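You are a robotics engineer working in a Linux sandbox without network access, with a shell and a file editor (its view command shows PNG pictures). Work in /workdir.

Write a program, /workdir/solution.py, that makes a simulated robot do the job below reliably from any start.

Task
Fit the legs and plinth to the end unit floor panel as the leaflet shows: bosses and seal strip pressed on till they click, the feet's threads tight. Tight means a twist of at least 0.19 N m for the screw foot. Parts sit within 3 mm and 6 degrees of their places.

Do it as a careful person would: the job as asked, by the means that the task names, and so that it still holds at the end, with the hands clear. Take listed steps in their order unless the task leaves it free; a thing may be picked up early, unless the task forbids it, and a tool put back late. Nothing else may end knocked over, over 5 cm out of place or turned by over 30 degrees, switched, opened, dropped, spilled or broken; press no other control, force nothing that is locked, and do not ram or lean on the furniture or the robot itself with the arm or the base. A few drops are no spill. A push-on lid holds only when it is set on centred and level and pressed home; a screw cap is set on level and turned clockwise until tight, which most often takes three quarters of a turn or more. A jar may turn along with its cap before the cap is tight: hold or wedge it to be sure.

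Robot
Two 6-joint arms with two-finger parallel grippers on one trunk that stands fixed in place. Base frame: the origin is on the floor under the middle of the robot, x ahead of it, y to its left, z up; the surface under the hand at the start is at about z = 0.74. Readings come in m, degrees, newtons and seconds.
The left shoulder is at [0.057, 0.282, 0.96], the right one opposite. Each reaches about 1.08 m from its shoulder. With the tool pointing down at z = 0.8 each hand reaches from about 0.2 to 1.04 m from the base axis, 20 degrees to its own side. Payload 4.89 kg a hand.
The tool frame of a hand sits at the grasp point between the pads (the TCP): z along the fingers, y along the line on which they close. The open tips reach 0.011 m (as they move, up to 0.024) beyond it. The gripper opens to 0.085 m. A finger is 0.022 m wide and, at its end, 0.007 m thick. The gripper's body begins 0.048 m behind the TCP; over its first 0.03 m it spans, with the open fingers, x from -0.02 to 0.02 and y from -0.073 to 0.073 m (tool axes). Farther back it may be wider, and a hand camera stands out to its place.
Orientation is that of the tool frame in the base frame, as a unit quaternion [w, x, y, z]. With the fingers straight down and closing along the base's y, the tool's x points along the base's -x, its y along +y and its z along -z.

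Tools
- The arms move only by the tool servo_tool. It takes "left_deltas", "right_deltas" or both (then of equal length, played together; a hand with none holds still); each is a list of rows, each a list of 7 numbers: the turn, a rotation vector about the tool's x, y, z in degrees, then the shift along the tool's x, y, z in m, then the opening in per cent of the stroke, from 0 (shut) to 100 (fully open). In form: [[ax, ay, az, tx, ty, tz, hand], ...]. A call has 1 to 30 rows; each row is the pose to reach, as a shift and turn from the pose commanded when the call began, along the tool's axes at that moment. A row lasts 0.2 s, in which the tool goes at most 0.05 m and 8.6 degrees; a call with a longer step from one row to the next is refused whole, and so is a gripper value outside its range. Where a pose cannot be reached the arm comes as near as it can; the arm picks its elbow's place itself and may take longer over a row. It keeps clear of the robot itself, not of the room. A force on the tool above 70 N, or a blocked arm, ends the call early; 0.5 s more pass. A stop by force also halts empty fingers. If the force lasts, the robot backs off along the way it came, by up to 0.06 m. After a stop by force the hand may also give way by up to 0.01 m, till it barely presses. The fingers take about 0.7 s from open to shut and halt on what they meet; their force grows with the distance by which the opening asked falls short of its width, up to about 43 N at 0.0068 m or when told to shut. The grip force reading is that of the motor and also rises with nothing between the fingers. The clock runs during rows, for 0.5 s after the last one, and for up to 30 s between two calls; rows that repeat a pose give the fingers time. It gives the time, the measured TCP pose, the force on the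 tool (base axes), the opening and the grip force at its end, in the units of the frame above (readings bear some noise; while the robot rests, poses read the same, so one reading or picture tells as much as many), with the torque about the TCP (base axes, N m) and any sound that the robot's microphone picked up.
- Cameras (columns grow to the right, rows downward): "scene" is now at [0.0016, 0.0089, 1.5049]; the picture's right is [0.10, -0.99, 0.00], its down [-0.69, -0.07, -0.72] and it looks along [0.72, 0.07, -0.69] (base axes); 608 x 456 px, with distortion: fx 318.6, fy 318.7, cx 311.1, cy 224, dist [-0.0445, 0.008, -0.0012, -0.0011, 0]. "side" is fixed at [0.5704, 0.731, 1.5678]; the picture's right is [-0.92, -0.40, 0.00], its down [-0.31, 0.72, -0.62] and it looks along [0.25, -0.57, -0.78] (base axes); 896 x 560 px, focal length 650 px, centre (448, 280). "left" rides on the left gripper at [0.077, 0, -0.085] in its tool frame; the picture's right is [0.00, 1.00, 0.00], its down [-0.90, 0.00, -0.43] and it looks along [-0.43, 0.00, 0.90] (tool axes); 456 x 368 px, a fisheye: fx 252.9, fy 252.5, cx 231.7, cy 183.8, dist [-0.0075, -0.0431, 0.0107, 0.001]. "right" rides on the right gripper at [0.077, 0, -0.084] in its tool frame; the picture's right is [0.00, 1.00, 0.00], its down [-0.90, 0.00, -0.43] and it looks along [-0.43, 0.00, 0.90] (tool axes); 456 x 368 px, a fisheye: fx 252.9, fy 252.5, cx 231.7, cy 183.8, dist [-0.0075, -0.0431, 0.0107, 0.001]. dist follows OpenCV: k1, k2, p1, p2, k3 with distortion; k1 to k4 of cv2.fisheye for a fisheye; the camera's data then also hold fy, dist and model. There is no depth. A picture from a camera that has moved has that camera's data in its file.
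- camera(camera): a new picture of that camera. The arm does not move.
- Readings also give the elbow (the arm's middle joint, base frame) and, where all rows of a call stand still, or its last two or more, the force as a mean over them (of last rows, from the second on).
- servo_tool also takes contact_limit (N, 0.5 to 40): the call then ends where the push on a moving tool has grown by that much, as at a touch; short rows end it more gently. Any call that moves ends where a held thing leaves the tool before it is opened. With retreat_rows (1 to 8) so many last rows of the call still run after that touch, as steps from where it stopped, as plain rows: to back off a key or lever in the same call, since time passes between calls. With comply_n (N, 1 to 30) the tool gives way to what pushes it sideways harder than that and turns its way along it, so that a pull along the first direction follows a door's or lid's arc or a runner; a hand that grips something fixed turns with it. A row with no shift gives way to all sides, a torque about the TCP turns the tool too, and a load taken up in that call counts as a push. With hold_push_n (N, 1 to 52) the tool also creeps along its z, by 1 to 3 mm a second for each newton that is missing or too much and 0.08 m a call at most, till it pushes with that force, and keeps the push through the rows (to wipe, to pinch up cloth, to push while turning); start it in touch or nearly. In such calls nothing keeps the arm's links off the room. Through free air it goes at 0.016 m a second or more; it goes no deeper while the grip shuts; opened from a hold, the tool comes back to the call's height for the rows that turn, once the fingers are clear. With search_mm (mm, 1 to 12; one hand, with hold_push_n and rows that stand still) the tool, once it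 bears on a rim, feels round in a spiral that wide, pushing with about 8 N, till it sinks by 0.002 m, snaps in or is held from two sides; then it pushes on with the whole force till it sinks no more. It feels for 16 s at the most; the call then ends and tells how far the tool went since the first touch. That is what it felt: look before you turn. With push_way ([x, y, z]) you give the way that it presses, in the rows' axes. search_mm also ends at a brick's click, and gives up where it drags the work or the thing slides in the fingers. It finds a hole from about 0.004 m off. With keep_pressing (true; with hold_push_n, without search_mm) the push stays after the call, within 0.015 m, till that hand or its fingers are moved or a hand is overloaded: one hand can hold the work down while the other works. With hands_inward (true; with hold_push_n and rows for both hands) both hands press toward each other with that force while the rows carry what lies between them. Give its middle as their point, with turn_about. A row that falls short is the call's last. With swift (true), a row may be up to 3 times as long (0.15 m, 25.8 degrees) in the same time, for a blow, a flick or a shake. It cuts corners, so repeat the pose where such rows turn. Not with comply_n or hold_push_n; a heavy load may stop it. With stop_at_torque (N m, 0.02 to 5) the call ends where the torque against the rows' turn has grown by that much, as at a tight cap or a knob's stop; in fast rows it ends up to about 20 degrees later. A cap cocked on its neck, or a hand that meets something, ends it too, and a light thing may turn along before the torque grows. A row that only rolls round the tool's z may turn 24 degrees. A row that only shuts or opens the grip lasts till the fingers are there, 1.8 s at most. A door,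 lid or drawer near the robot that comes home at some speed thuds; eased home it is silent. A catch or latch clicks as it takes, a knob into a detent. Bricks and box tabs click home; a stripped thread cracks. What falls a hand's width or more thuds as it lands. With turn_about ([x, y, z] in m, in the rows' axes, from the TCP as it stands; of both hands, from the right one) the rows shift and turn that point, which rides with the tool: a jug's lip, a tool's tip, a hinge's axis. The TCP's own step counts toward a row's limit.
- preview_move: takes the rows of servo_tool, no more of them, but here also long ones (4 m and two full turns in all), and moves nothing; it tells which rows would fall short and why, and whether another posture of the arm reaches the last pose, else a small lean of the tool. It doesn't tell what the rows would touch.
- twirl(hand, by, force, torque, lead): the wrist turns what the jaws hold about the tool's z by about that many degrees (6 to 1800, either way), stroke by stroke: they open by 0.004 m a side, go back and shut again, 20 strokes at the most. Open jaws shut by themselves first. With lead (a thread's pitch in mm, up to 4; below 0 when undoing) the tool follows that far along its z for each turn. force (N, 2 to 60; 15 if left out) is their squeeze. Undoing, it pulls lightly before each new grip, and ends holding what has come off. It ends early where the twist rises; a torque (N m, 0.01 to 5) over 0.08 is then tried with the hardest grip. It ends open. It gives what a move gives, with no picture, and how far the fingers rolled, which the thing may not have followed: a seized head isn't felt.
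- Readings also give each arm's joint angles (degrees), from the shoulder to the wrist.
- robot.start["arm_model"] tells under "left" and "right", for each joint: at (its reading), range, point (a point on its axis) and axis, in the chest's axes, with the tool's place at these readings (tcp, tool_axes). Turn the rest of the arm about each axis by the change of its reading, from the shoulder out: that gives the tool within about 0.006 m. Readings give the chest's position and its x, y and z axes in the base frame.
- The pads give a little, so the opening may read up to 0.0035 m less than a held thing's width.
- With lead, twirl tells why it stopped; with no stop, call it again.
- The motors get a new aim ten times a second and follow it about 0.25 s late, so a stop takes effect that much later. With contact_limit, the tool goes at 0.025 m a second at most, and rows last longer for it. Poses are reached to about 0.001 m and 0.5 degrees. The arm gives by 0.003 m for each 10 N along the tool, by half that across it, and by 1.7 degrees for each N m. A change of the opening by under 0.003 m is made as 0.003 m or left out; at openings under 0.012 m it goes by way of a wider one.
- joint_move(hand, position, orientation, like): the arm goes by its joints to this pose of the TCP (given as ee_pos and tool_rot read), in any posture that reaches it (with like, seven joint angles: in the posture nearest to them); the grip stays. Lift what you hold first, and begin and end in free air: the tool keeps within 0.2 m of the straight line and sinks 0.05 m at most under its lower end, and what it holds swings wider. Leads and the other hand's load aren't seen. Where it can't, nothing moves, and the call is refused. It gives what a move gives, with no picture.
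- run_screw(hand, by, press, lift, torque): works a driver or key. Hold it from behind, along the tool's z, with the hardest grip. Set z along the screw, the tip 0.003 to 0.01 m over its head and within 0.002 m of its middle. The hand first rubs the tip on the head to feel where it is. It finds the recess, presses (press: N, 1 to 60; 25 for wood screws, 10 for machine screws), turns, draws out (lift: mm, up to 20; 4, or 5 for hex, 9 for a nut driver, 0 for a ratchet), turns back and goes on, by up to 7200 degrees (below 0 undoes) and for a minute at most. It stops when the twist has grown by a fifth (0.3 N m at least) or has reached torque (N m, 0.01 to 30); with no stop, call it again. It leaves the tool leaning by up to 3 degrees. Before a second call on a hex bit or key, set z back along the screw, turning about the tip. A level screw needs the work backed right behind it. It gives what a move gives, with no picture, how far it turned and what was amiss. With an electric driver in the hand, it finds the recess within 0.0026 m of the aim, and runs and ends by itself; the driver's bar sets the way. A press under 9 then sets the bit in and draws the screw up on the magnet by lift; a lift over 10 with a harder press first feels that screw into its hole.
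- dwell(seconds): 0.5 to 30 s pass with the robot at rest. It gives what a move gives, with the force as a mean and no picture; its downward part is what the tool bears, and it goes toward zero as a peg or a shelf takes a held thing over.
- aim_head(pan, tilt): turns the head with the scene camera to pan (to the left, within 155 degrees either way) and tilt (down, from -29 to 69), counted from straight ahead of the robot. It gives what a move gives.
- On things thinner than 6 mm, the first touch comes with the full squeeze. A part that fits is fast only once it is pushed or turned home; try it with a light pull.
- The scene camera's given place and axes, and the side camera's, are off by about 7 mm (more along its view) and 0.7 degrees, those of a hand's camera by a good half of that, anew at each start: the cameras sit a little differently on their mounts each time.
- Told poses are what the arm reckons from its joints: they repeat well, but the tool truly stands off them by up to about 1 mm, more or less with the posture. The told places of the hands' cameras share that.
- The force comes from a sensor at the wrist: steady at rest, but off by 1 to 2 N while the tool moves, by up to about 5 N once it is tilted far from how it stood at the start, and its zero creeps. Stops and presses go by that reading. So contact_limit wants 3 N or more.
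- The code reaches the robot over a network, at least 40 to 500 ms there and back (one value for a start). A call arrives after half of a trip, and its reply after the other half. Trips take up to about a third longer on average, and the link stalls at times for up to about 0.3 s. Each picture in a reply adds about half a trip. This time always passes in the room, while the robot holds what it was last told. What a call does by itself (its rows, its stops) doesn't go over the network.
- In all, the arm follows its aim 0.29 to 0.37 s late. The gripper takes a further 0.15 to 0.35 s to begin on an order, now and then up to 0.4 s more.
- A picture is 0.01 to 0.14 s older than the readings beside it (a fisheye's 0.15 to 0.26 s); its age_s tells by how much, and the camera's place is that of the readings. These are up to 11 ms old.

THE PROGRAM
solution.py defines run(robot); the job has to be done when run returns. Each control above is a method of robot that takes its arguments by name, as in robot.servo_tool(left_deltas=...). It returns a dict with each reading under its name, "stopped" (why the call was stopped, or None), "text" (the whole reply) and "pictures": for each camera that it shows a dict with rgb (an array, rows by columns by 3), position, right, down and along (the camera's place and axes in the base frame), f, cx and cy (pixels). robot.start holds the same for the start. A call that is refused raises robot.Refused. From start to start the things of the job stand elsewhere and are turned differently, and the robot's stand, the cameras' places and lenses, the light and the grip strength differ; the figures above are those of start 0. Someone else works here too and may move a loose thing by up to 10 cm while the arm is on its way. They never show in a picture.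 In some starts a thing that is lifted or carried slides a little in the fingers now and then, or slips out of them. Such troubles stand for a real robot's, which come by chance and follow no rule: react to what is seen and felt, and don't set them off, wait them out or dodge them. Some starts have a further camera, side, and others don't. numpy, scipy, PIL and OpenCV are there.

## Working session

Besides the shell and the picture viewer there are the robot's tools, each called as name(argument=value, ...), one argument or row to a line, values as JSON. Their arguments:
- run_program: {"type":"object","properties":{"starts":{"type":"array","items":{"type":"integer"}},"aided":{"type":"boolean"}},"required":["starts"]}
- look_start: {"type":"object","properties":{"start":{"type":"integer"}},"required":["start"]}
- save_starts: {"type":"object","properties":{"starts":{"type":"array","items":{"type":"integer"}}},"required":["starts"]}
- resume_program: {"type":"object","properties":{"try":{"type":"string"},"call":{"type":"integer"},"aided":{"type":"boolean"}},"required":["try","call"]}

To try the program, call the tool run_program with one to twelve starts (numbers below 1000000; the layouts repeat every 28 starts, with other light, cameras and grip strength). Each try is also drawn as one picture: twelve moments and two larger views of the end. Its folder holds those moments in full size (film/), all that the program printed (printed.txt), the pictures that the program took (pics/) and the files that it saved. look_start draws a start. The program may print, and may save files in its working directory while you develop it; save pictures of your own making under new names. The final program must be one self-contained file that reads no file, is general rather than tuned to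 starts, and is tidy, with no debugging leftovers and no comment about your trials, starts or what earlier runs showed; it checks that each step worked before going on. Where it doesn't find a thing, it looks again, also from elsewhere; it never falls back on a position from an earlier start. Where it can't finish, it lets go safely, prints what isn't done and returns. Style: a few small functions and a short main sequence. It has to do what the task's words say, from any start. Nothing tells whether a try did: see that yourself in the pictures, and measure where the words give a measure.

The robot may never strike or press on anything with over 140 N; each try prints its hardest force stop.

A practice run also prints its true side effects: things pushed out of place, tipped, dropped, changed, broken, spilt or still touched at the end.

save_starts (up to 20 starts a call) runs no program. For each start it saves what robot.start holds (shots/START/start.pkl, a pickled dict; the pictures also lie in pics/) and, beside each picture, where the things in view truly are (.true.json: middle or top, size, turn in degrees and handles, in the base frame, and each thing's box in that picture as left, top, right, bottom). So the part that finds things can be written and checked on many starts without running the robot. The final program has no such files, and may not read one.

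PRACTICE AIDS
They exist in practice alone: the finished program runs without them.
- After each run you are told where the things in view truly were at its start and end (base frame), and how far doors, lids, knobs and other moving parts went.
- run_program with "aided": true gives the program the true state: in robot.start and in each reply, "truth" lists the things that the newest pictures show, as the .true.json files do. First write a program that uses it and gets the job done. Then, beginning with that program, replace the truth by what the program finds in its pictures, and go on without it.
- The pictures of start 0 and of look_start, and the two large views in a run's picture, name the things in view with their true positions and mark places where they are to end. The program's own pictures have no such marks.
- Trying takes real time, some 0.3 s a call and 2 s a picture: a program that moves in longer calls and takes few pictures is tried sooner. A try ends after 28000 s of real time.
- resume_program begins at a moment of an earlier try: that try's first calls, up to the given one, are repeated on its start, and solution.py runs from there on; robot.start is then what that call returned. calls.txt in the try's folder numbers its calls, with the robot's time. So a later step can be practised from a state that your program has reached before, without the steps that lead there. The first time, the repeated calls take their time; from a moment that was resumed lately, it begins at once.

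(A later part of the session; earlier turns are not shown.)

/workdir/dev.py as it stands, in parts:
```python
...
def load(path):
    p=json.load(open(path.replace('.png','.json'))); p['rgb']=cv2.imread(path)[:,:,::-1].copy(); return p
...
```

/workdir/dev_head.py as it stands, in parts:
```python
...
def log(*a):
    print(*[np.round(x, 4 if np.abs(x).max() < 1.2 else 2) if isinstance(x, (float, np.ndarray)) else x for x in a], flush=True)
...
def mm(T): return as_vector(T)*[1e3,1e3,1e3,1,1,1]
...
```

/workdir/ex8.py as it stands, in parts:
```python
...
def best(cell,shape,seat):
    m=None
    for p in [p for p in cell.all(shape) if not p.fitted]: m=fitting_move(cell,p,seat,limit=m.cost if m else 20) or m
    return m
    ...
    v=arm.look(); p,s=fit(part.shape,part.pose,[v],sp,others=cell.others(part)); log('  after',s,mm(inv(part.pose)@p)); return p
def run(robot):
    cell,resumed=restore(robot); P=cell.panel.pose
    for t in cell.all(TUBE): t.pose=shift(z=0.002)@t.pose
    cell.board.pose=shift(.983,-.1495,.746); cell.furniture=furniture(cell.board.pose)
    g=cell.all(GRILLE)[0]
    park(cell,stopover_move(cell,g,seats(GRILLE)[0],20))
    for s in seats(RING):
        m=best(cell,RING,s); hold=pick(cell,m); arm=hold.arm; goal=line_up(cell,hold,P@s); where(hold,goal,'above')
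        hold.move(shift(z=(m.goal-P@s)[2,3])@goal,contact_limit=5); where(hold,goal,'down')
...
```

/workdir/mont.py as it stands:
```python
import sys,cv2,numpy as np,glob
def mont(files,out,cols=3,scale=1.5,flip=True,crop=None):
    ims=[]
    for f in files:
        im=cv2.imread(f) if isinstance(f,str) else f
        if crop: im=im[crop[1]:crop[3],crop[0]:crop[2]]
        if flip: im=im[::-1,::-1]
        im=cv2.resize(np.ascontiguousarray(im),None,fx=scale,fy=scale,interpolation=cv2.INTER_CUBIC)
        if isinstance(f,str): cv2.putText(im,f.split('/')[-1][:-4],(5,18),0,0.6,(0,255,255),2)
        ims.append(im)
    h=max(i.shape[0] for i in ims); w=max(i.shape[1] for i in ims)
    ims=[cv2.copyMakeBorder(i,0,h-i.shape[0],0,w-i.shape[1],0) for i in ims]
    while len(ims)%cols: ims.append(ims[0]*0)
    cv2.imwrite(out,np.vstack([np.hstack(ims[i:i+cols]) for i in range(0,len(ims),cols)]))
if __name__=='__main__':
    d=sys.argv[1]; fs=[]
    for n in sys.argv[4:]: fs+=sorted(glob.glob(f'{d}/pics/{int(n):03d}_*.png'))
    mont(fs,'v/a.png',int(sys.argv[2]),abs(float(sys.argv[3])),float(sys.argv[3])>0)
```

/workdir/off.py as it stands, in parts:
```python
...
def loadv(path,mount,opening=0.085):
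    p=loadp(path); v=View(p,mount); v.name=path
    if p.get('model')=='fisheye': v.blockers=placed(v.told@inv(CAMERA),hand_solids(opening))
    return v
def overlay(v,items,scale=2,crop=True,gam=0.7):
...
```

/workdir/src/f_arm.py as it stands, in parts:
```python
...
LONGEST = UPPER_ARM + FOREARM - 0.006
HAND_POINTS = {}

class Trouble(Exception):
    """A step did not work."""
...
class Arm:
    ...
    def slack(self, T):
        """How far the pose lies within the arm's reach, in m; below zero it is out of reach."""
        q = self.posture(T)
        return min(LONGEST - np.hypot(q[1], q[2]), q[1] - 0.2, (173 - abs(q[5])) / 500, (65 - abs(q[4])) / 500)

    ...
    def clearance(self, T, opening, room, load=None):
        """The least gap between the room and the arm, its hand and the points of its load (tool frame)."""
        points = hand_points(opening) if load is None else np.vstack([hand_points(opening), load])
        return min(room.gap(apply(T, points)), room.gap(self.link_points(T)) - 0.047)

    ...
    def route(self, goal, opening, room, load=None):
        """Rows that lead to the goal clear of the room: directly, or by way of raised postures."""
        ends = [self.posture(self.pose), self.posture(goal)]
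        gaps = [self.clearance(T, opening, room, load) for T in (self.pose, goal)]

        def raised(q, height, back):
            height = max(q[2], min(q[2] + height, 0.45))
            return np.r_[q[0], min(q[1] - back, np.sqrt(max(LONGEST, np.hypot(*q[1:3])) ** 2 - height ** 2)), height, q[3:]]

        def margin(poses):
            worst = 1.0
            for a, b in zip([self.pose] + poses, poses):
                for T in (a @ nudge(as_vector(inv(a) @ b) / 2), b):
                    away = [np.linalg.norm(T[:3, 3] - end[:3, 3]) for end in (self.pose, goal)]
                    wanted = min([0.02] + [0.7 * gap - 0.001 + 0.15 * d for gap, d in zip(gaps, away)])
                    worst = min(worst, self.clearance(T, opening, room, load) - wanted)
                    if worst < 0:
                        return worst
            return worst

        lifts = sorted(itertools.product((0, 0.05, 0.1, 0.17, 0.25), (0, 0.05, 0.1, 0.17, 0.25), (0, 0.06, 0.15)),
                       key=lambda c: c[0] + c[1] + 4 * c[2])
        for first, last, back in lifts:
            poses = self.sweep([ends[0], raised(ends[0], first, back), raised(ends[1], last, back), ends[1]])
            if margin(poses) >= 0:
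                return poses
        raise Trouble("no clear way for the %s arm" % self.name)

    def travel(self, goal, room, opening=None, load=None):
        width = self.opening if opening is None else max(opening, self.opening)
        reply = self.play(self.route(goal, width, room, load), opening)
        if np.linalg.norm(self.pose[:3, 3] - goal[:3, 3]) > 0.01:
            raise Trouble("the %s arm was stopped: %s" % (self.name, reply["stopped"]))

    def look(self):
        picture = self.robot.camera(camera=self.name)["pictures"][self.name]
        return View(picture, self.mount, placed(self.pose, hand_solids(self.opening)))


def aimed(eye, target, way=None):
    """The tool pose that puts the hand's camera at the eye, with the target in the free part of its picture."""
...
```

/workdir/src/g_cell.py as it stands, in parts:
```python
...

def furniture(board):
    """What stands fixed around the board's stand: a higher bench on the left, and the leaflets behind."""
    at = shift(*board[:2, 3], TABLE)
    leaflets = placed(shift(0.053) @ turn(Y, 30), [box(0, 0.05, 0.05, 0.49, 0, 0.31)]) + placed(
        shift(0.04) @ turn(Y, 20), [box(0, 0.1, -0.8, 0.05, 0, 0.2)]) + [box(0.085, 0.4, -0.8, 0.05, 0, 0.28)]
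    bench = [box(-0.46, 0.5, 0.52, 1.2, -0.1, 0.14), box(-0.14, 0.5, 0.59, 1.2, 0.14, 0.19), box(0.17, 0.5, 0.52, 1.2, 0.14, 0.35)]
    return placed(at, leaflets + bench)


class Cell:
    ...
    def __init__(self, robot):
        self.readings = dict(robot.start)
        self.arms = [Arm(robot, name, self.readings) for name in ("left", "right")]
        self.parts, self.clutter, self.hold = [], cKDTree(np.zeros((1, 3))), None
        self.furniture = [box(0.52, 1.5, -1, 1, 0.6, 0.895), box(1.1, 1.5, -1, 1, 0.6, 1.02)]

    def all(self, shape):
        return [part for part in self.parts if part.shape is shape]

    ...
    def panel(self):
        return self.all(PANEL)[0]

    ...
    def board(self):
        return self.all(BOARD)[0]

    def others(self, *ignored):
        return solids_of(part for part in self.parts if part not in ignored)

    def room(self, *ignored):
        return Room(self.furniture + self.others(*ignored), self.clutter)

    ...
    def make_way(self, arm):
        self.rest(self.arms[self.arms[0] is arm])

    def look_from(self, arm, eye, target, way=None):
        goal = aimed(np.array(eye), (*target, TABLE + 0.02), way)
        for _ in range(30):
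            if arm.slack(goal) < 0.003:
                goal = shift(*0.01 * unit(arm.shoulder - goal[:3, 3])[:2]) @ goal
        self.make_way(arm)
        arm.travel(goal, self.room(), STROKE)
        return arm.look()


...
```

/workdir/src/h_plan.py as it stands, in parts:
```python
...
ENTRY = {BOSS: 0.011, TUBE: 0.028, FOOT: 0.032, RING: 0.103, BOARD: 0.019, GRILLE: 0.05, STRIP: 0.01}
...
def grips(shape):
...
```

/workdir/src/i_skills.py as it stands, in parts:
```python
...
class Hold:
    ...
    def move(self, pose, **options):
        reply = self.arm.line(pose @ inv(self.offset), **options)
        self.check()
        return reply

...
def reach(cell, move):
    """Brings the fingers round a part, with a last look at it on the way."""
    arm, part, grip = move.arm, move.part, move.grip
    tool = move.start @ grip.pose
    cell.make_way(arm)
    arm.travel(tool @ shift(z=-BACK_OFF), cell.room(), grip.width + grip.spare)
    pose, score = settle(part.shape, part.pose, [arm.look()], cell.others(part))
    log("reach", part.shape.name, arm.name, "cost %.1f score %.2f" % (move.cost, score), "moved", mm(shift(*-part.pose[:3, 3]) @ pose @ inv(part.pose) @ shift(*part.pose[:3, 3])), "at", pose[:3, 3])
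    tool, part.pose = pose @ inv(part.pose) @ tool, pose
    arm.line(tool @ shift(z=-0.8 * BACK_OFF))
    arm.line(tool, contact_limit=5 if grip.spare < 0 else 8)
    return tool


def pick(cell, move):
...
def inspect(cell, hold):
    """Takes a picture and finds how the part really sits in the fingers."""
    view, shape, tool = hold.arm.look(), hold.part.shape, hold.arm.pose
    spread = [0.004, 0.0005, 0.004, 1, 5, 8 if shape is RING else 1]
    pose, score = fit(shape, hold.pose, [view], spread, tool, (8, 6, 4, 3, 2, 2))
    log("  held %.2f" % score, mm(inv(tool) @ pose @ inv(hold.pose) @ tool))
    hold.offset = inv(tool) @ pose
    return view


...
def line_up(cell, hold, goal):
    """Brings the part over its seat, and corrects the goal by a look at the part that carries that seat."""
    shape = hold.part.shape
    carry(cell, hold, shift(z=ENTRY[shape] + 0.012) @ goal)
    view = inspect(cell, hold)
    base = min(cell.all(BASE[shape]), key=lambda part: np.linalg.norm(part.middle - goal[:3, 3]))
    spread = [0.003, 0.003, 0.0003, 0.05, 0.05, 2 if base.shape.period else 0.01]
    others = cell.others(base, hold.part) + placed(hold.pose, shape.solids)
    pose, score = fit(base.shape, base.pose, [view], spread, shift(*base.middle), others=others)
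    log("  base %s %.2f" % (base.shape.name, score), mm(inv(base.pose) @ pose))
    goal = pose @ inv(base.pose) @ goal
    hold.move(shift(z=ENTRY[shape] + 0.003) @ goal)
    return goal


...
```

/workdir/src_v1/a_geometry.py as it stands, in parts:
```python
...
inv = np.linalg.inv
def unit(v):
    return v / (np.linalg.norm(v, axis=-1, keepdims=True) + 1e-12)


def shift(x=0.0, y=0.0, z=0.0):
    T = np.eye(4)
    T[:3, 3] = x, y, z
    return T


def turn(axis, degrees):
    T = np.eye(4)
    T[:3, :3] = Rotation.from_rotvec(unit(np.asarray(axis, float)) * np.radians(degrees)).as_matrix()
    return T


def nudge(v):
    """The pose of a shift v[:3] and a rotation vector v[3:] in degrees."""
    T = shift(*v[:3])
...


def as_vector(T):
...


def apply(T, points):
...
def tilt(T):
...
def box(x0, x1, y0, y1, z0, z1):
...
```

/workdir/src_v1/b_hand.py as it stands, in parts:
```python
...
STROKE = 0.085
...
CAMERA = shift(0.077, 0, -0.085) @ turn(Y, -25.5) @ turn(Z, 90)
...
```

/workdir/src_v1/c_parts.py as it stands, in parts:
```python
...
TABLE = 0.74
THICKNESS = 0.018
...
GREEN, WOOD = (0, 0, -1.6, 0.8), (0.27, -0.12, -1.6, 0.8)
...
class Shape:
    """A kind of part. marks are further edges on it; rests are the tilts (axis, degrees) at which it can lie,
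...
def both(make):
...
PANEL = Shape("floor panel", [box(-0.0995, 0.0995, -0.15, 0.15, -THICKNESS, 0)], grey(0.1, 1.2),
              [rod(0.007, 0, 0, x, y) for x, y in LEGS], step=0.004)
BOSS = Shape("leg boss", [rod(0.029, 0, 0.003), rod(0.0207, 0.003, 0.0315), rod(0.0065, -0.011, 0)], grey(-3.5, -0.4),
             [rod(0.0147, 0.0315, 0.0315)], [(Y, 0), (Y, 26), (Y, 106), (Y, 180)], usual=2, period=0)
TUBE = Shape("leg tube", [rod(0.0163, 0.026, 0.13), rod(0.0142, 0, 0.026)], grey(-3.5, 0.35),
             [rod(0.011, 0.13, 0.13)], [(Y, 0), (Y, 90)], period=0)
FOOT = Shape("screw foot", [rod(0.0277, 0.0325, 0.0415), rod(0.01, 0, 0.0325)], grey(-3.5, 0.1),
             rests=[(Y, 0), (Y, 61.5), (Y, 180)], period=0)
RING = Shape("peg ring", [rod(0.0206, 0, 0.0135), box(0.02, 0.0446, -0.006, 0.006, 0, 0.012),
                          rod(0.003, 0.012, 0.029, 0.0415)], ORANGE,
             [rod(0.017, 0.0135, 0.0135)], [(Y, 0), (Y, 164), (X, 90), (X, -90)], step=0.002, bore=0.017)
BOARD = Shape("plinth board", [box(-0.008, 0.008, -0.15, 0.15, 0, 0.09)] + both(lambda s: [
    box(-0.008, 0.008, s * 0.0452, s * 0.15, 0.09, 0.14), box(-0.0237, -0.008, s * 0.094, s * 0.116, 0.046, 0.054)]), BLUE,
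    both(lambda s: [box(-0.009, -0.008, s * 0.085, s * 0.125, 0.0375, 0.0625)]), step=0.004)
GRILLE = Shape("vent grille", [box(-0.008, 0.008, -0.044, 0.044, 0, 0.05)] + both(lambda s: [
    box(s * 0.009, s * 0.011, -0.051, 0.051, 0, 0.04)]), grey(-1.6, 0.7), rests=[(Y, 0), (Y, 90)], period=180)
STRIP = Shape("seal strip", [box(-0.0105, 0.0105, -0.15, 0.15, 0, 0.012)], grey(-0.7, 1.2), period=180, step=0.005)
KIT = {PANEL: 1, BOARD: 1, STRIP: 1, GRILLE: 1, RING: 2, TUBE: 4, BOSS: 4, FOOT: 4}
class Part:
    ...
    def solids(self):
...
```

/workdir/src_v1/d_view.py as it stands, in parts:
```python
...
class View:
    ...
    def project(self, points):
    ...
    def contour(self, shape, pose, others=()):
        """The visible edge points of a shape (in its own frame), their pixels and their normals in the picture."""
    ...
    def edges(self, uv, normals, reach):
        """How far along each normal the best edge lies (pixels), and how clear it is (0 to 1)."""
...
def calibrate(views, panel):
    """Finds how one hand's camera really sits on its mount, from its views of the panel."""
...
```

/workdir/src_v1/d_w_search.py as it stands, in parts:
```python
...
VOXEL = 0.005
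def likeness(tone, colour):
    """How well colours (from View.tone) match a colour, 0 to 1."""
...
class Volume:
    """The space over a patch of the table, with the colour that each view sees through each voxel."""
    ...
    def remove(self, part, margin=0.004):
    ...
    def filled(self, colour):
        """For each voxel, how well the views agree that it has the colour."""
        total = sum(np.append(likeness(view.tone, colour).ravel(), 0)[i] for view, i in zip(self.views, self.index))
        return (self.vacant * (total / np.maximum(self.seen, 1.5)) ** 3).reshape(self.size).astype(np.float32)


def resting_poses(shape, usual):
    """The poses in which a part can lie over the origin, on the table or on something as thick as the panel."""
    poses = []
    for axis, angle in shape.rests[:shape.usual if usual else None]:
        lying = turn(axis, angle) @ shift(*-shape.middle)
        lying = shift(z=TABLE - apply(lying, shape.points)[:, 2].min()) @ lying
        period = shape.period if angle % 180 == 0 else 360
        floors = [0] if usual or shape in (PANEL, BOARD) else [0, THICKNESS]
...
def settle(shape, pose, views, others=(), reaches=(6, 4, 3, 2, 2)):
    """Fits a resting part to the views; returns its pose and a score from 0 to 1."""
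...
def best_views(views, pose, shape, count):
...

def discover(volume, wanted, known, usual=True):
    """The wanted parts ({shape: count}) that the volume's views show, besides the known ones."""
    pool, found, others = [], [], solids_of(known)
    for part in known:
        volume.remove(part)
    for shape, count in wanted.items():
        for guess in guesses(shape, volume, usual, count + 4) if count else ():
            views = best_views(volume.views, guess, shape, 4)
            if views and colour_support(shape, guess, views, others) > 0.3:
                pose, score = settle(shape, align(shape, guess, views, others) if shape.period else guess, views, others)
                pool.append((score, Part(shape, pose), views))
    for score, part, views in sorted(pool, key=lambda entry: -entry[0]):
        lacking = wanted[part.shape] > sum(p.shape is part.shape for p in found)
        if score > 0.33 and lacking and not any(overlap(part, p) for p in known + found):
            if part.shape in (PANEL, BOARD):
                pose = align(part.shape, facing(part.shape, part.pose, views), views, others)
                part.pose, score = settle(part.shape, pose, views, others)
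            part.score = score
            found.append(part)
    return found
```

View /workdir/v/a.png

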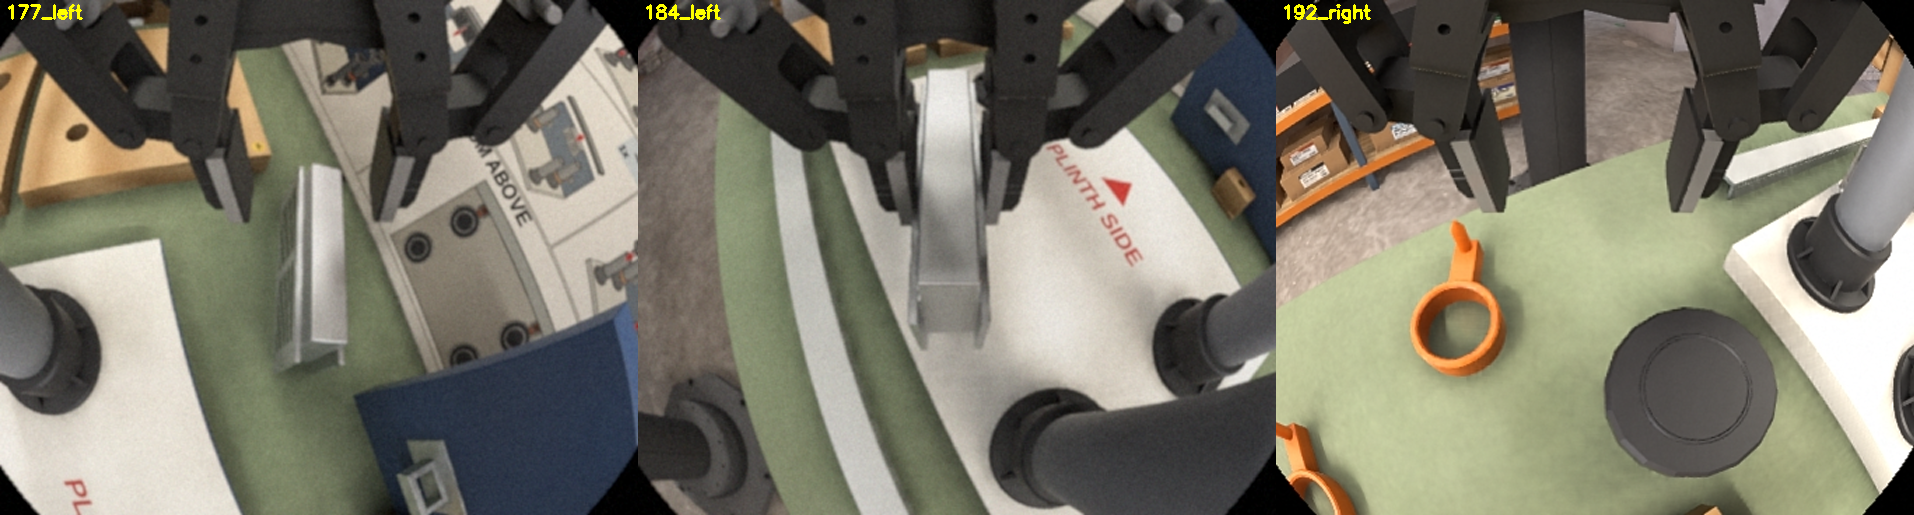

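```bash
cd /workdir; export OMP_NUM_THREADS=1; cat > t_x.py <<'EOF'
from off import *
import pickle
np.set_printoptions(suppress=True,precision=4)
st=pickle.load(open('runs/007_start2/state_142.pkl','rb')); M=st['arms'][0][0]
v=loadv('runs/012_start2/pics/177_left.png',M,0.044); w=loadv('runs/012_start2/pics/184_left.png',M,0.022)
G=shift(.9686,.0692,.74)@turn(Z,-20); G,s=settle(GRILLE,G,[v])
tool=w.told@inv(CAMERA); print(as_vector(tool))
H=min((tool@inv(g.pose) for g in grips(GRILLE)),key=tilt); print(as_vector(H))
ims=[overlay(v,[(GRILLE,G)],5),overlay(w,[(GRILLE,H)],4)]
ims+= [cv2.resize(np.ascontiguousarray(x.lens['rgb'][:,:,::-1])[a:b,c:d],None,fx=k,fy=k,interpolation=cv2.INTER_CUBIC) for x,(a,b,c,d),k in ((v,(90,265,195,270),5),(w,(105,335,190,275),4))]
mont([ims[0],ims[2],ims[1],ims[3]],'v/a.png',4,1,True)
EOF
python3 t_x.py
```

```text
[  0.7355  -0.0512   0.8328 -97.2197 151.2893  -0.7178]
[  0.7358  -0.0514   0.7885  -0.2084  -0.4435 -24.5496]
```

View /workdir/v/a.png

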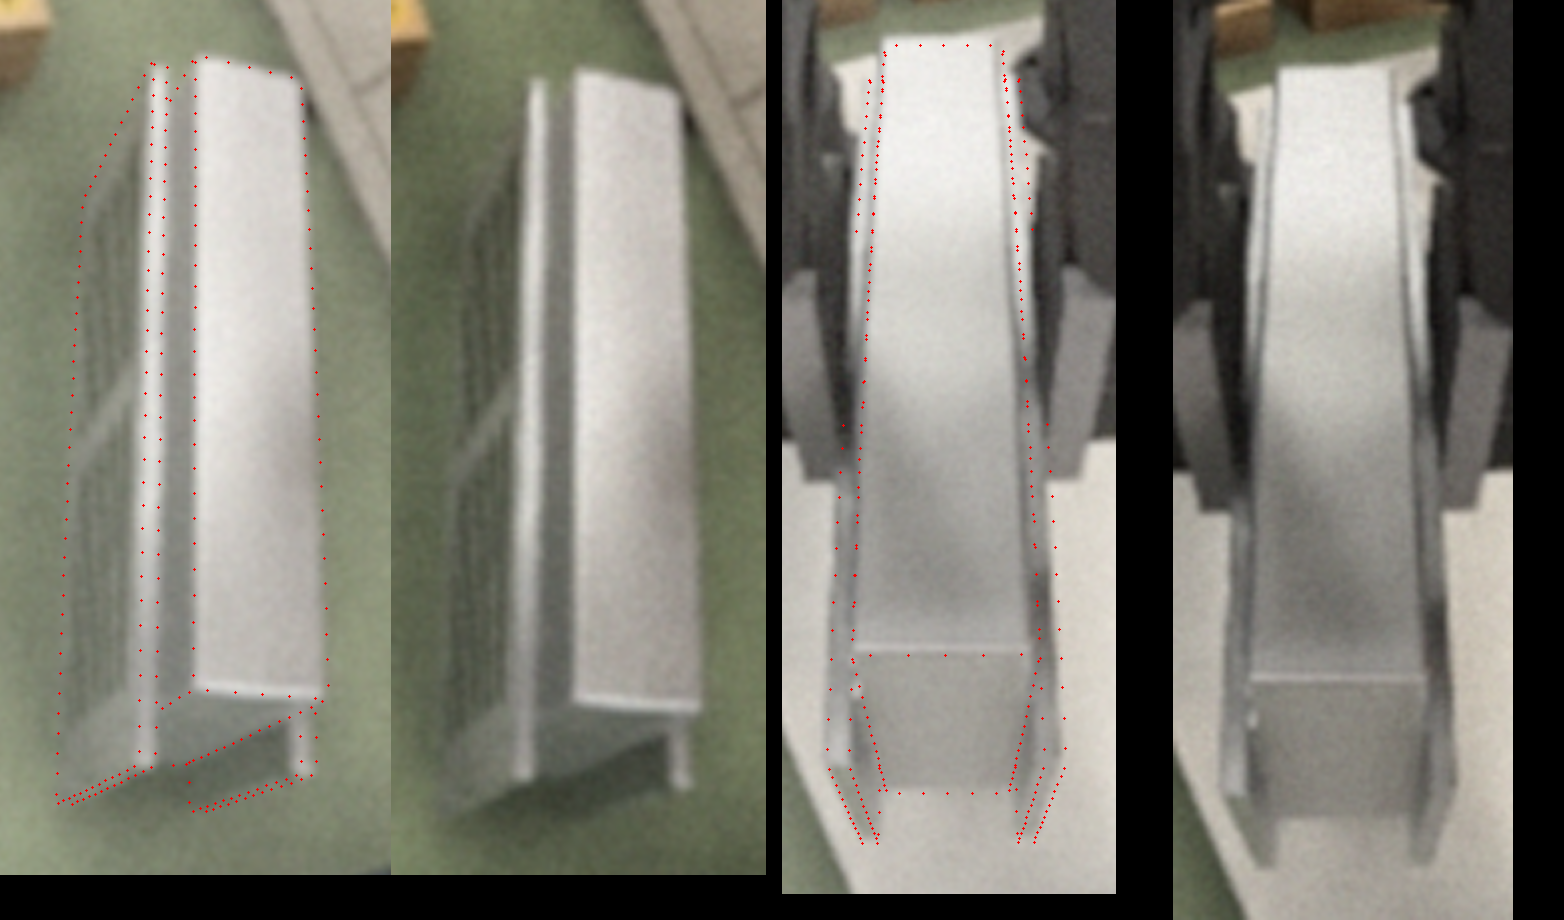

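```bash
cd /workdir; export OMP_NUM_THREADS=1; cat > t_x.py <<'EOF'
from off import *
import pickle
np.set_printoptions(suppress=True,precision=4)
st=pickle.load(open('runs/007_start2/state_142.pkl','rb')); M=st['arms'][0][0]
v=loadv('runs/012_start2/pics/177_left.png',M,0.044); w=loadv('runs/012_start2/pics/184_left.png',M,0.022)
G=shift(.9686,.0692,.74)@turn(Z,-20); G,s=settle(GRILLE,G,[v])
tool=w.told@inv(CAMERA)
H=shift(z=.001)@min((tool@inv(g.pose) for g in grips(GRILLE)),key=tilt)
def mk(p): return Shape('g',[box(-p['bw'],p['bw'],-p['bl'],p['bl'],0,p['bh'])]+both(lambda s:[box(s*p['fi'],s*p['fo'],-p['fl'],p['fl'],0,p['fh'])]),GRILLE.colour,step=.002)
par=dict(bw=.008,bl=.044,bh=.05,fi=.009,fo=.011,fl=.051,fh=.04); names=list(par)
Ts=[G,H]; V=[v,w]; sp=np.r_[[.002]*7,[.002,.002,.0001,.02,.02,2],[.002,.002,.0005,1,1,1]]; x=np.zeros(len(sp))
def un(x): return {k:par[k]+x[i] for i,k in enumerate(names)},[T@nudge(x[7+6*i:13+6*i]) for i,T in enumerate(Ts)]
for reach in (4,3,2,2,2,2):
    p,T=un(x); sh=mk(p); alt=[un(x+d) for d in np.diag(sp*1e-3)]; ash=[mk(a[0]) for a in alt]; R=[];E=[];W=[]
    for j,vw in enumerate(V):
        for k,s in enumerate(sh.solids):
            one=mk(p); one.drawn=[s]; pts,uv,n=vw.contour(one,T[j]); e,c=vw.edges(uv,n,reach); loc=apply(inv(s.pose),pts)/s.half
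            R.append(np.column_stack([((vw.project(apply(a[1][j]@b.solids[k].pose,loc*b.solids[k].half))-uv)*n).sum(1)*1e3 for a,b in zip(alt,ash)])); E.append(e); W.append(c)
    J,e,c=np.vstack(R),np.concatenate(E),np.concatenate(W); stp=np.zeros(len(x))
    for width in (reach,.5*reach,.3*reach,.3*reach):
        ww=c**2/(1+((e-J@stp)/width)**2)**2; stp=np.linalg.solve(J.T@(ww[:,None]*J)+np.eye(len(x)),J.T@(ww*e)-x/sp)
    x=x+stp*sp
p,T=un(x); print({k:round(a*1000,2) for k,a in p.items()},x[7:].round(4))
sh=mk(p); mont([overlay(v,[(sh,T[0])],5),overlay(w,[(sh,T[1])],4)],'v/a.png',4,1,True)
EOF
python3 t_x.py
```

```text
{'bw': np.float64(7.65), 'bl': np.float64(44.22), 'bh': np.float64(49.91), 'fi': np.float64(8.49), 'fo': np.float64(11.19), 'fl': np.float64(50.69), 'fh': np.float64(39.08)} [-0.0002 -0.     -0.      0.0001 -0.0002 -0.177   0.0001  0.0007  0.
  0.435  -0.2867 -0.272 ]
```

```bash
cd /workdir; export OMP_NUM_THREADS=1; python3 - <<'EOF'
p='/workdir/src/c_parts.py'; s=open(p).read()
s=s.replace("box(-0.008, 0.008, -0.044, 0.044, 0, 0.05)] + both(lambda s: [\n    box(s * 0.009, s * 0.011, -0.051, 0.051, 0, 0.04)])","box(-0.0076, 0.0076, -0.0442, 0.0442, 0, 0.05)] + both(lambda s: [\n    box(s * 0.0085, s * 0.0111, -0.0507, 0.0507, 0, 0.039)])")
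open(p,'w').write(s)

p='/workdir/src/d_w_search.py'; s=open(p).read()
s=s.replace('''        return (self.vacant * (total / np.maximum(self.seen, 1.5)) ** 3).reshape(self.size).astype(np.float32)
''','''        return (self.vacant * (total / np.maximum(self.seen, 1.5)) ** 3).reshape(self.size).astype(np.float32)

    def clutter(self):
        """The points, outside the known parts, through which no view sees the table or a low rack."""
        taken, high = self.vacant & (self.seen >= 3), self.points[:, 2] > TABLE + THICKNESS + VOXEL
        for view, index in zip(self.views, self.index):
            table, rack, white = (np.append(likeness(view.tone, c).ravel() > 0.7, False)[index] for c in (GREEN, WOOD, PANEL.colour))
            taken &= ~table & ~(high & (rack | white))
        return cKDTree(self.points[taken & (self.points[:, 2] < TABLE + 0.08)])
''')
s=s.replace("def discover(volume, wanted, known, usual=True):","def discover(volume, wanted, known, usual, least):").replace("if score > 0.33 and lacking","if score > least and lacking")
open(p,'w').write(s)

p='/workdir/src/g_cell.py'; s=open(p).read()
s=s[:s.index("    def look_from")]+'''    def look_from(self, arm, eye, target, way):
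        """A picture from about there, in a list; the list is empty if the hand cannot get there."""
        goal = aimed(np.array(eye), (*target, TABLE + 0.02), way)
        for _ in range(30):
            if arm.slack(goal) < 0.003:
                goal = shift(*0.01 * unit(arm.shoulder - goal[:3, 3])[:2]) @ goal
        self.make_way(arm)
        try:
            arm.travel(goal, self.room(), STROKE)
        except Trouble:
            return []
        return [arm.look()]

    def move_panel(self, pose):
        change = pose @ inv(self.panel.pose)
        for part in self.parts:
            if part.fitted or part is self.panel:
                part.pose = change @ part.pose


def find_panel(cell, views):
    """Finds the panel, or follows it if it has been moved."""
    if cell.parts:
        pose, score = settle(PANEL, cell.panel.pose, views, cell.others(cell.panel))
        log("panel still there? %.2f" % score, mm(inv(cell.panel.pose) @ pose))
        if score > SEEN:
            return cell.move_panel(pose)
    found = discover(Volume(views, (0.6, -0.35), (1.0, 0.45)), {PANEL: 1}, [], True, 0.25)
    if not found:
        raise Trouble("the floor panel was not found")
    if any(part.fitted for part in cell.parts):
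        ways = (found[0].pose, found[0].pose @ turn(Z, 180))
        cell.move_panel(max(ways, key=lambda pose: pose[:3, 0] @ cell.panel.pose[:3, 0]))
    else:
        cell.parts[:1] = found


def find_parts(cell, views):
    """Keeps the loose parts that are still where they were, and searches for the others."""
    for part in cell.parts[1:]:
        if not part.fitted:
            part.pose, score = settle(part.shape, part.pose, best_views(views, part.pose, part.shape, 4), cell.others(part))
            log("  still there?", part.shape.name, "%.2f" % score)
            if score < SEEN:
                cell.parts.remove(part)
    y = cell.panel.pose[1, 3]
    volume = Volume(views, (0.595, y - 0.5), (1.03, y + 0.44))
    for usual, least in ((True, SEEN), (False, 0.33)):
        for group in ([BOARD], [TUBE, FOOT, BOSS, RING], [STRIP, GRILLE]):
            wanted = {shape: KIT[shape] - len(cell.all(shape)) for shape in group}
            found = discover(volume, wanted, cell.parts, usual, least)
            log("  found", usual, [(p.shape.name, round(p.score, 2), p.pose[:3, 3].round(3).tolist(), round(tilt(p.pose))) for p in found])
            cell.parts += found
    cell.clutter = volume.clutter()


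def survey(cell, aside=0.0):
    """Looks the table over with both hands, from places shifted by aside, and finds the parts."""
    views = {arm: cell.look_from(arm, (0.64 + aside, 0.15 * arm.side, 1.14), (0.78, 0.15 * arm.side), 0)
             for arm in cell.arms[::-1]}
    find_panel(cell, sum(views.values(), []))
    y = cell.panel.pose[1, 3]
    for arm in cell.arms:
        for (ex, ey, ez), (x, across), way in OUTLOOKS:
            eye = ex + aside, y + (ey + aside) * arm.side, ez
            views[arm] += cell.look_from(arm, eye, (x, y + across * arm.side), way * arm.side)
        if not any(part.fitted for part in cell.parts):
            arm.mount, cell.panel.pose, _ = calibrate(views[arm], cell.panel.pose)
            for view in views[arm]:
                view.mount = arm.mount
    views = sum(views.values(), [])
    cell.move_panel(settle(PANEL, cell.panel.pose, views, cell.others(cell.panel))[0])
    find_parts(cell, views)
    if cell.all(BOARD) and cell.furniture is UNKNOWN_FURNITURE:
        cell.furniture = furniture(cell.board.pose)


'''
s=s.replace("        self.furniture = [box(0.52, 1.5, -1, 1, 0.6, 0.895), box(1.1, 1.5, -1, 1, 0.6, 1.02)]","        self.furniture = UNKNOWN_FURNITURE")
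s=s.replace('''def furniture(board):''','''SEEN = 0.45
UNKNOWN_FURNITURE = [box(0.52, 1.5, -1, 1, 0.6, 0.895), box(1.1, 1.5, -1, 1, 0.6, 1.02)]
# For the left hand: its camera's place, the spot that it looks at, and its heading; y counts from the panel.
OUTLOOKS = [((0.58, 0.29, 1.1), (0.72, 0.27), 0), ((0.8, 0.27, 1.08), (0.88, 0.2), -30),
            ((0.94, 0.17, 1.06), (0.93, 0.16), -130), ((0.72, 0.2, 1.02), (0.78, 0.03), -75),
            ((0.68, -0.03, 1.02), (0.8, 0.1), 45)]


def furniture(board):''')
open(p,'w').write(s)

p='/workdir/src/f_arm.py'; s=open(p).read()
s=s.replace('''        def margin(poses):
            worst = 1.0
            for a, b in zip([self.pose] + poses, poses):
                for T in (a @ nudge(as_vector(inv(a) @ b) / 2), b):
                    away = [np.linalg.norm(T[:3, 3] - end[:3, 3]) for end in (self.pose, goal)]
                    wanted = min([0.02] + [0.7 * gap - 0.001 + 0.15 * d for gap, d in zip(gaps, away)])
                    worst = min(worst, self.clearance(T, opening, room, load) - wanted)
                    if worst < 0:
                        return worst
            return worst
''','''        def clear(T):
            away = [T[:3, 3] - end[:3, 3] for end in (self.pose, goal)]
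            wanted = min([0.02] + [0.7 * gap - 0.001 + 0.15 * np.linalg.norm(d) for gap, d in zip(gaps, away)])
            high = T[2, 3] > CRUISE or any(d[2] > np.hypot(d[0], d[1]) - 0.03 for d in away)
            return high and self.clearance(T, opening, room, load) > wanted
''')
s=s.replace('''            if margin(poses) >= 0:
''','''            halfway = (a @ nudge(as_vector(inv(a) @ b) / 2) for a, b in zip([self.pose] + poses, poses))
            if all(map(clear, itertools.chain(poses, halfway))):
''')
s=s.replace("HAND_POINTS = {}","CRUISE = TABLE + 0.17\nHAND_POINTS = {}")
open(p,'w').write(s)

p='/workdir/src/i_skills.py'; s=open(p).read()
s=s.replace('''    tool, part.pose = pose @ inv''','''    if score < 0.3:
        raise Trouble("the %s is not where it was" % part.shape.name)
    tool, part.pose = pose @ inv''')
s=s.replace("spread = [0.004, 0.0005, 0.004, 1, 5, 8 if shape is RING else 1]","spread = [0.004, 0.0005, 0.004 if shape.period != 180 else 0.0007, 1, 5, 8 if shape is RING else 1]")
s=s.replace("hold.move(shift(z=ENTRY[shape] + 0.003) @ goal)","hold.move(shift(z=ENTRY[shape] + 0.007) @ goal)")
open(p,'w').write(s)
p='/workdir/ex8.py'; s=open(p).read()
s=s.replace("def run(robot):",'''def grab(cell,shape,s):
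    for k in range(3):
        try:
            m=best(cell,shape,s); return m,pick(cell,m)
        except Trouble as t:
            log('TROUBLE',str(t)); cell.hold=None; survey(cell)
def run(robot):''')
import re
s=re.sub(r"m=best\(cell,(\w+),s\); hold=pick\(cell,m\)",r"m,hold=grab(cell,\1,s)",s)
open(p,'w').write(s)
EOF
./build.sh ex8.py runs/007_start2/state_142.pkl
```

```text
(no output)
```

resume_program(
  try="007_start2",
  call=142,
  aided=true,
)

```text
start 2: the program crashed; ended at 501 s after 76 calls; force stops 0; side effects: none; picture: runs/013_start2/film.png
truly, at the start (base frame, m): end unit floor panel middle [0.8, -0.05, 0.749], turned -90.0 degrees; leg tube middle [0.756, 0.322, 0.805], turned 170.0 degrees; leg tube middle [0.887, 0.33, 0.805], turned -22.0 degrees; leg tube middle [0.631, 0.221, 0.805], turned 46.0 degrees; leg tube middle [0.745, 0.13, 0.805], turned -175.0 degrees; plinth peg ring middle [0.655, -0.253, 0.755], turned 61.0 degrees; plinth peg ring middle [0.719, -0.435, 0.755], turned 92.0 degrees; notched plinth board middle [0.975, -0.15, 0.816], turned -90.0 degrees; plinth vent grille middle [0.969, 0.069, 0.765], turned -110.0 degrees; leg boss middle [0.854, 0.267, 0.768], turned -90.0 degrees; screw foot middle [0.965, -0.407, 0.761], turned 86.0 degrees; leg boss middle [0.854, 0.183, 0.768], turned -90.0 degrees; screw foot middle [0.814, -0.454, 0.761], turned -128.0 degrees; leg boss middle [0.936, 0.267, 0.768], turned -90.0 degrees; screw foot middle [0.906, -0.313, 0.761], turned -90.0 degrees; leg boss middle [0.936, 0.183, 0.768], turned -90.0 degrees
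truly, at the end (base frame, m): end unit floor panel middle [0.8, -0.05, 0.749], turned -90.0 degrees; leg tube middle [0.834, 0.055, 0.828], turned 80.0 degrees; leg tube middle [0.739, 0.054, 0.828], turned -127.0 degrees; leg tube middle [0.834, -0.156, 0.828], turned 15.0 degrees; leg tube middle [0.738, -0.155, 0.828], turned 171.0 degrees; plinth peg ring middle [0.844, 0.054, 0.907], turned -92.0 degrees; plinth peg ring middle [0.848, -0.154, 0.898], turned -89.0 degrees; notched plinth board middle [0.975, -0.15, 0.816], turned -90.0 degrees; plinth vent grille middle [0.736, -0.051, 0.783], turned -115.0 degrees; leg boss middle [0.739, 0.055, 0.769], turned -150.0 degrees; screw foot middle [0.965, -0.407, 0.761], turned 86.0 degrees; leg boss middle [0.834, 0.055, 0.769], turned -105.0 degrees; screw foot middle [0.814, -0.454, 0.761], turned -128.0 degrees; leg boss middle [0.738, -0.155, 0.769], turned -120.0 degrees; screw foot middle [0.906, -0.313, 0.761], turned -90.0 degrees; leg boss middle [0.833, -0.155, 0.769], turned -120.0 degrees
eg ring', np.float64(0.57), [0.674, -0.327, 0.74], 0)]
  found True []
  found False []
  found False []
  found False []
    #185 pic right
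reach peg ring right cost 3.8 score 0.56 moved [-2.22 -0.57 -0.09 -0.   -0.    0.75] at [ 0.6721 -0.3273  0.7396]
    #187 436s servo_tool {'contact_limit': 8}  
  width 0.0403 off [ 0.1421 -0.2348 -0.7903] [-0.3  0.1  1.3]
    #192 pic right
  held 0.67 [-1.72  0.09  2.93 -0.26  0.02 -2.9 ]
  base leg tube 0.85 [ 0.63  1.58  0.   -0.   -0.    0.  ]
   above [ -0.19  -0.28 108.78] F [ 0.   0.  -0.2] w 0.0403
    #194 454s servo_tool {'contact_limit': 5} stopped in row 2 (right hand): TOUCH 
   down [-0.15 -0.41 99.79] F [0.7 0.2 0. ] w 0.0403
    #195 pic right
      true plinth peg ring [0.844, 0.053, 0.908] yaw -92.0 tilt 0
    #199 pic right
  after 0.4345 [ 0.53  1.16  3.   -0.24  0.23 -2.34]
      true plinth peg ring [0.844, 0.054, 0.907] yaw -92.0 tilt 0
    #201 pic right
reach peg ring right cost 5.5 score 0.67 moved [-1.0532 -0.366  -0.0062  0.0004  0.0002  0.1552] at [ 0.7329 -0.4341  0.7396]
    #203 470s servo_tool {'contact_limit': 8}  
  width 0.0401 off [-0.6369 -0.533  -0.6645] [-0.3  0.5  1.2]
    #208 pic right
  held 0.74 [-0.11  0.04  2.35  0.09 -1.86 -0.32]
  base leg tube 0.00 [ 0.  0.  0. -0. -0.  0.]
   above [  0.22   0.16 109.87] F [ 0.   0.5 -1. ] w 0.0401
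    #210 486s servo_tool {'contact_limit': 5} stopped in row 2 (right hand): TOUCH 
   down [-0.22  0.33 99.45] F [ 0.3 -0.2  0.7] w 0.0401
    #211 pic right
      true plinth peg ring [0.844, 0.054, 0.907] yaw -92.0 tilt 0
      true plinth peg ring [0.846, -0.155, 0.907] yaw -90.0 tilt 1
    #215 pic right
  after 0.329 [-0.06 -0.04 -0.08 -0.01 -0.01 -6.27]
      true plinth peg ring [0.844, 0.054, 0.907] yaw -92.0 tilt 0
      true plinth peg ring [0.848, -0.153, 0.898] yaw -88.0 tilt 14
    #218 pic right
reach peg ring right cost 1.0 score 0.02 moved [ 1.94  0.79 -0.    0.   -0.   -0.63] at [ 0.8357 -0.1541  0.7896]
Traceback (most recent call last):
  File "solution.py", line 1245, in run
    tool=reach(cell,m); arm.fingers(0); log('peg',arm.opening,arm.force)
  File "solution.py", line 1114, in reach
    raise Trouble("the %s is not where it was" % part.shape.name)
<run_path>.Trouble: the peg ring is not where it was
```

```bash
cd /workdir; grep -v "pic \|true" runs/013_start2/printed.txt | cut -c1-200 | head -50; ls runs/013_start2/pics | grep png | tail -12; python3 - <<'EOF'
import glob
from mont import mont
fs=sorted(glob.glob('runs/013_start2/pics/*.png'))[-9:]
mont([fs[i] for i in (0,1,2,4,5,6)],'v/a.png',3,1.4,True)
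EOF
```

```text
reach vent grille left cost 4.4 score 0.74 moved [-0.6315 -0.1015  0.0535 -0.     -0.0019 -0.1184] at [0.9684 0.0691 0.7397]
    #146 329s servo_tool {'contact_limit': 8}  
  width 0.0223 off [ 0.54 -1.01 -1.62] [ 0.  -0.5  3.2]
  held 0.64 [-0.7887  0.1174  0.1731  0.7729  0.6933 -0.5847]
    #152 342s servo_tool {'contact_limit': 4} stopped in row 1 (left hand): TOUCH 
  parked at -1.21 [0.3 0.1 1.3]
reach peg ring right cost 3.3 score 0.00 moved [-0.73  1.25  0.01  0.   -0.    3.73] at [ 0.6667 -0.2576  0.7396]
TROUBLE the peg ring is not where it was
panel still there? 0.70 [ 0.6462 -0.239   0.0313 -0.005   0.0045 -0.0004]
  still there? plinth board 0.50
  still there? screw foot 0.83
  still there? screw foot 0.72
  still there? screw foot 0.73
  still there? screw foot 0.70
  still there? peg ring 0.00
  still there? peg ring 0.46
  still there? seal strip 0.81
  still there? vent grille 0.69
  found True []
  found True [('peg ring', np.float64(0.57), [0.674, -0.327, 0.74], 0)]
  found True []
  found False []
  found False []
  found False []
reach peg ring right cost 3.8 score 0.56 moved [-2.22 -0.57 -0.09 -0.   -0.    0.75] at [ 0.6721 -0.3273  0.7396]
    #187 436s servo_tool {'contact_limit': 8}  
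  width 0.0403 off [ 0.1421 -0.2348 -0.7903] [-0.3  0.1  1.3]
  held 0.67 [-1.72  0.09  2.93 -0.26  0.02 -2.9 ]
  base leg tube 0.85 [ 0.63  1.58  0.   -0.   -0.    0.  ]
   above [ -0.19  -0.28 108.78] F [ 0.   0.  -0.2] w 0.0403
    #194 454s servo_tool {'contact_limit': 5} stopped in row 2 (right hand): TOUCH 
   down [-0.15 -0.41 99.79] F [0.7 0.2 0. ] w 0.0403
  after 0.4345 [ 0.53  1.16  3.   -0.24  0.23 -2.34]
reach peg ring right cost 5.5 score 0.67 moved [-1.0532 -0.366  -0.0062  0.0004  0.0002  0.1552] at [ 0.7329 -0.4341  0.7396]
    #203 470s servo_tool {'contact_limit': 8}  
  width 0.0401 off [-0.6369 -0.533  -0.6645] [-0.3  0.5  1.2]
  held 0.74 [-0.11  0.04  2.35  0.09 -1.86 -0.32]
  base leg tube 0.00 [ 0.  0.  0. -0. -0.  0.]
   above [  0.22   0.16 109.87] F [ 0.   0.5 -1. ] w 0.0401
    #210 486s servo_tool {'contact_limit': 5} stopped in row 2 (right hand): TOUCH 
   down [-0.22  0.33 99.45] F [ 0.3 -0.2  0.7] w 0.0401
  after 0.329 [-0.06 -0.04 -0.08 -0.01 -0.01 -6.27]
reach peg ring right cost 1.0 score 0.02 moved [ 1.94  0.79 -0.    0.   -0.   -0.63] at [ 0.8357 -0.1541  0.7896]
Traceback (most recent call last):
  File "solution.py", line 1245, in run
    tool=reach(cell,m); arm.fingers(0); log('peg',arm.opening,arm.force)
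216_right.png
218_right.png
220_right.png
223_right.png
230_right.png
233_right.png
238_right.png
240_right.png
248_right.png
251_right.png
255_right.png
258_right.png
```

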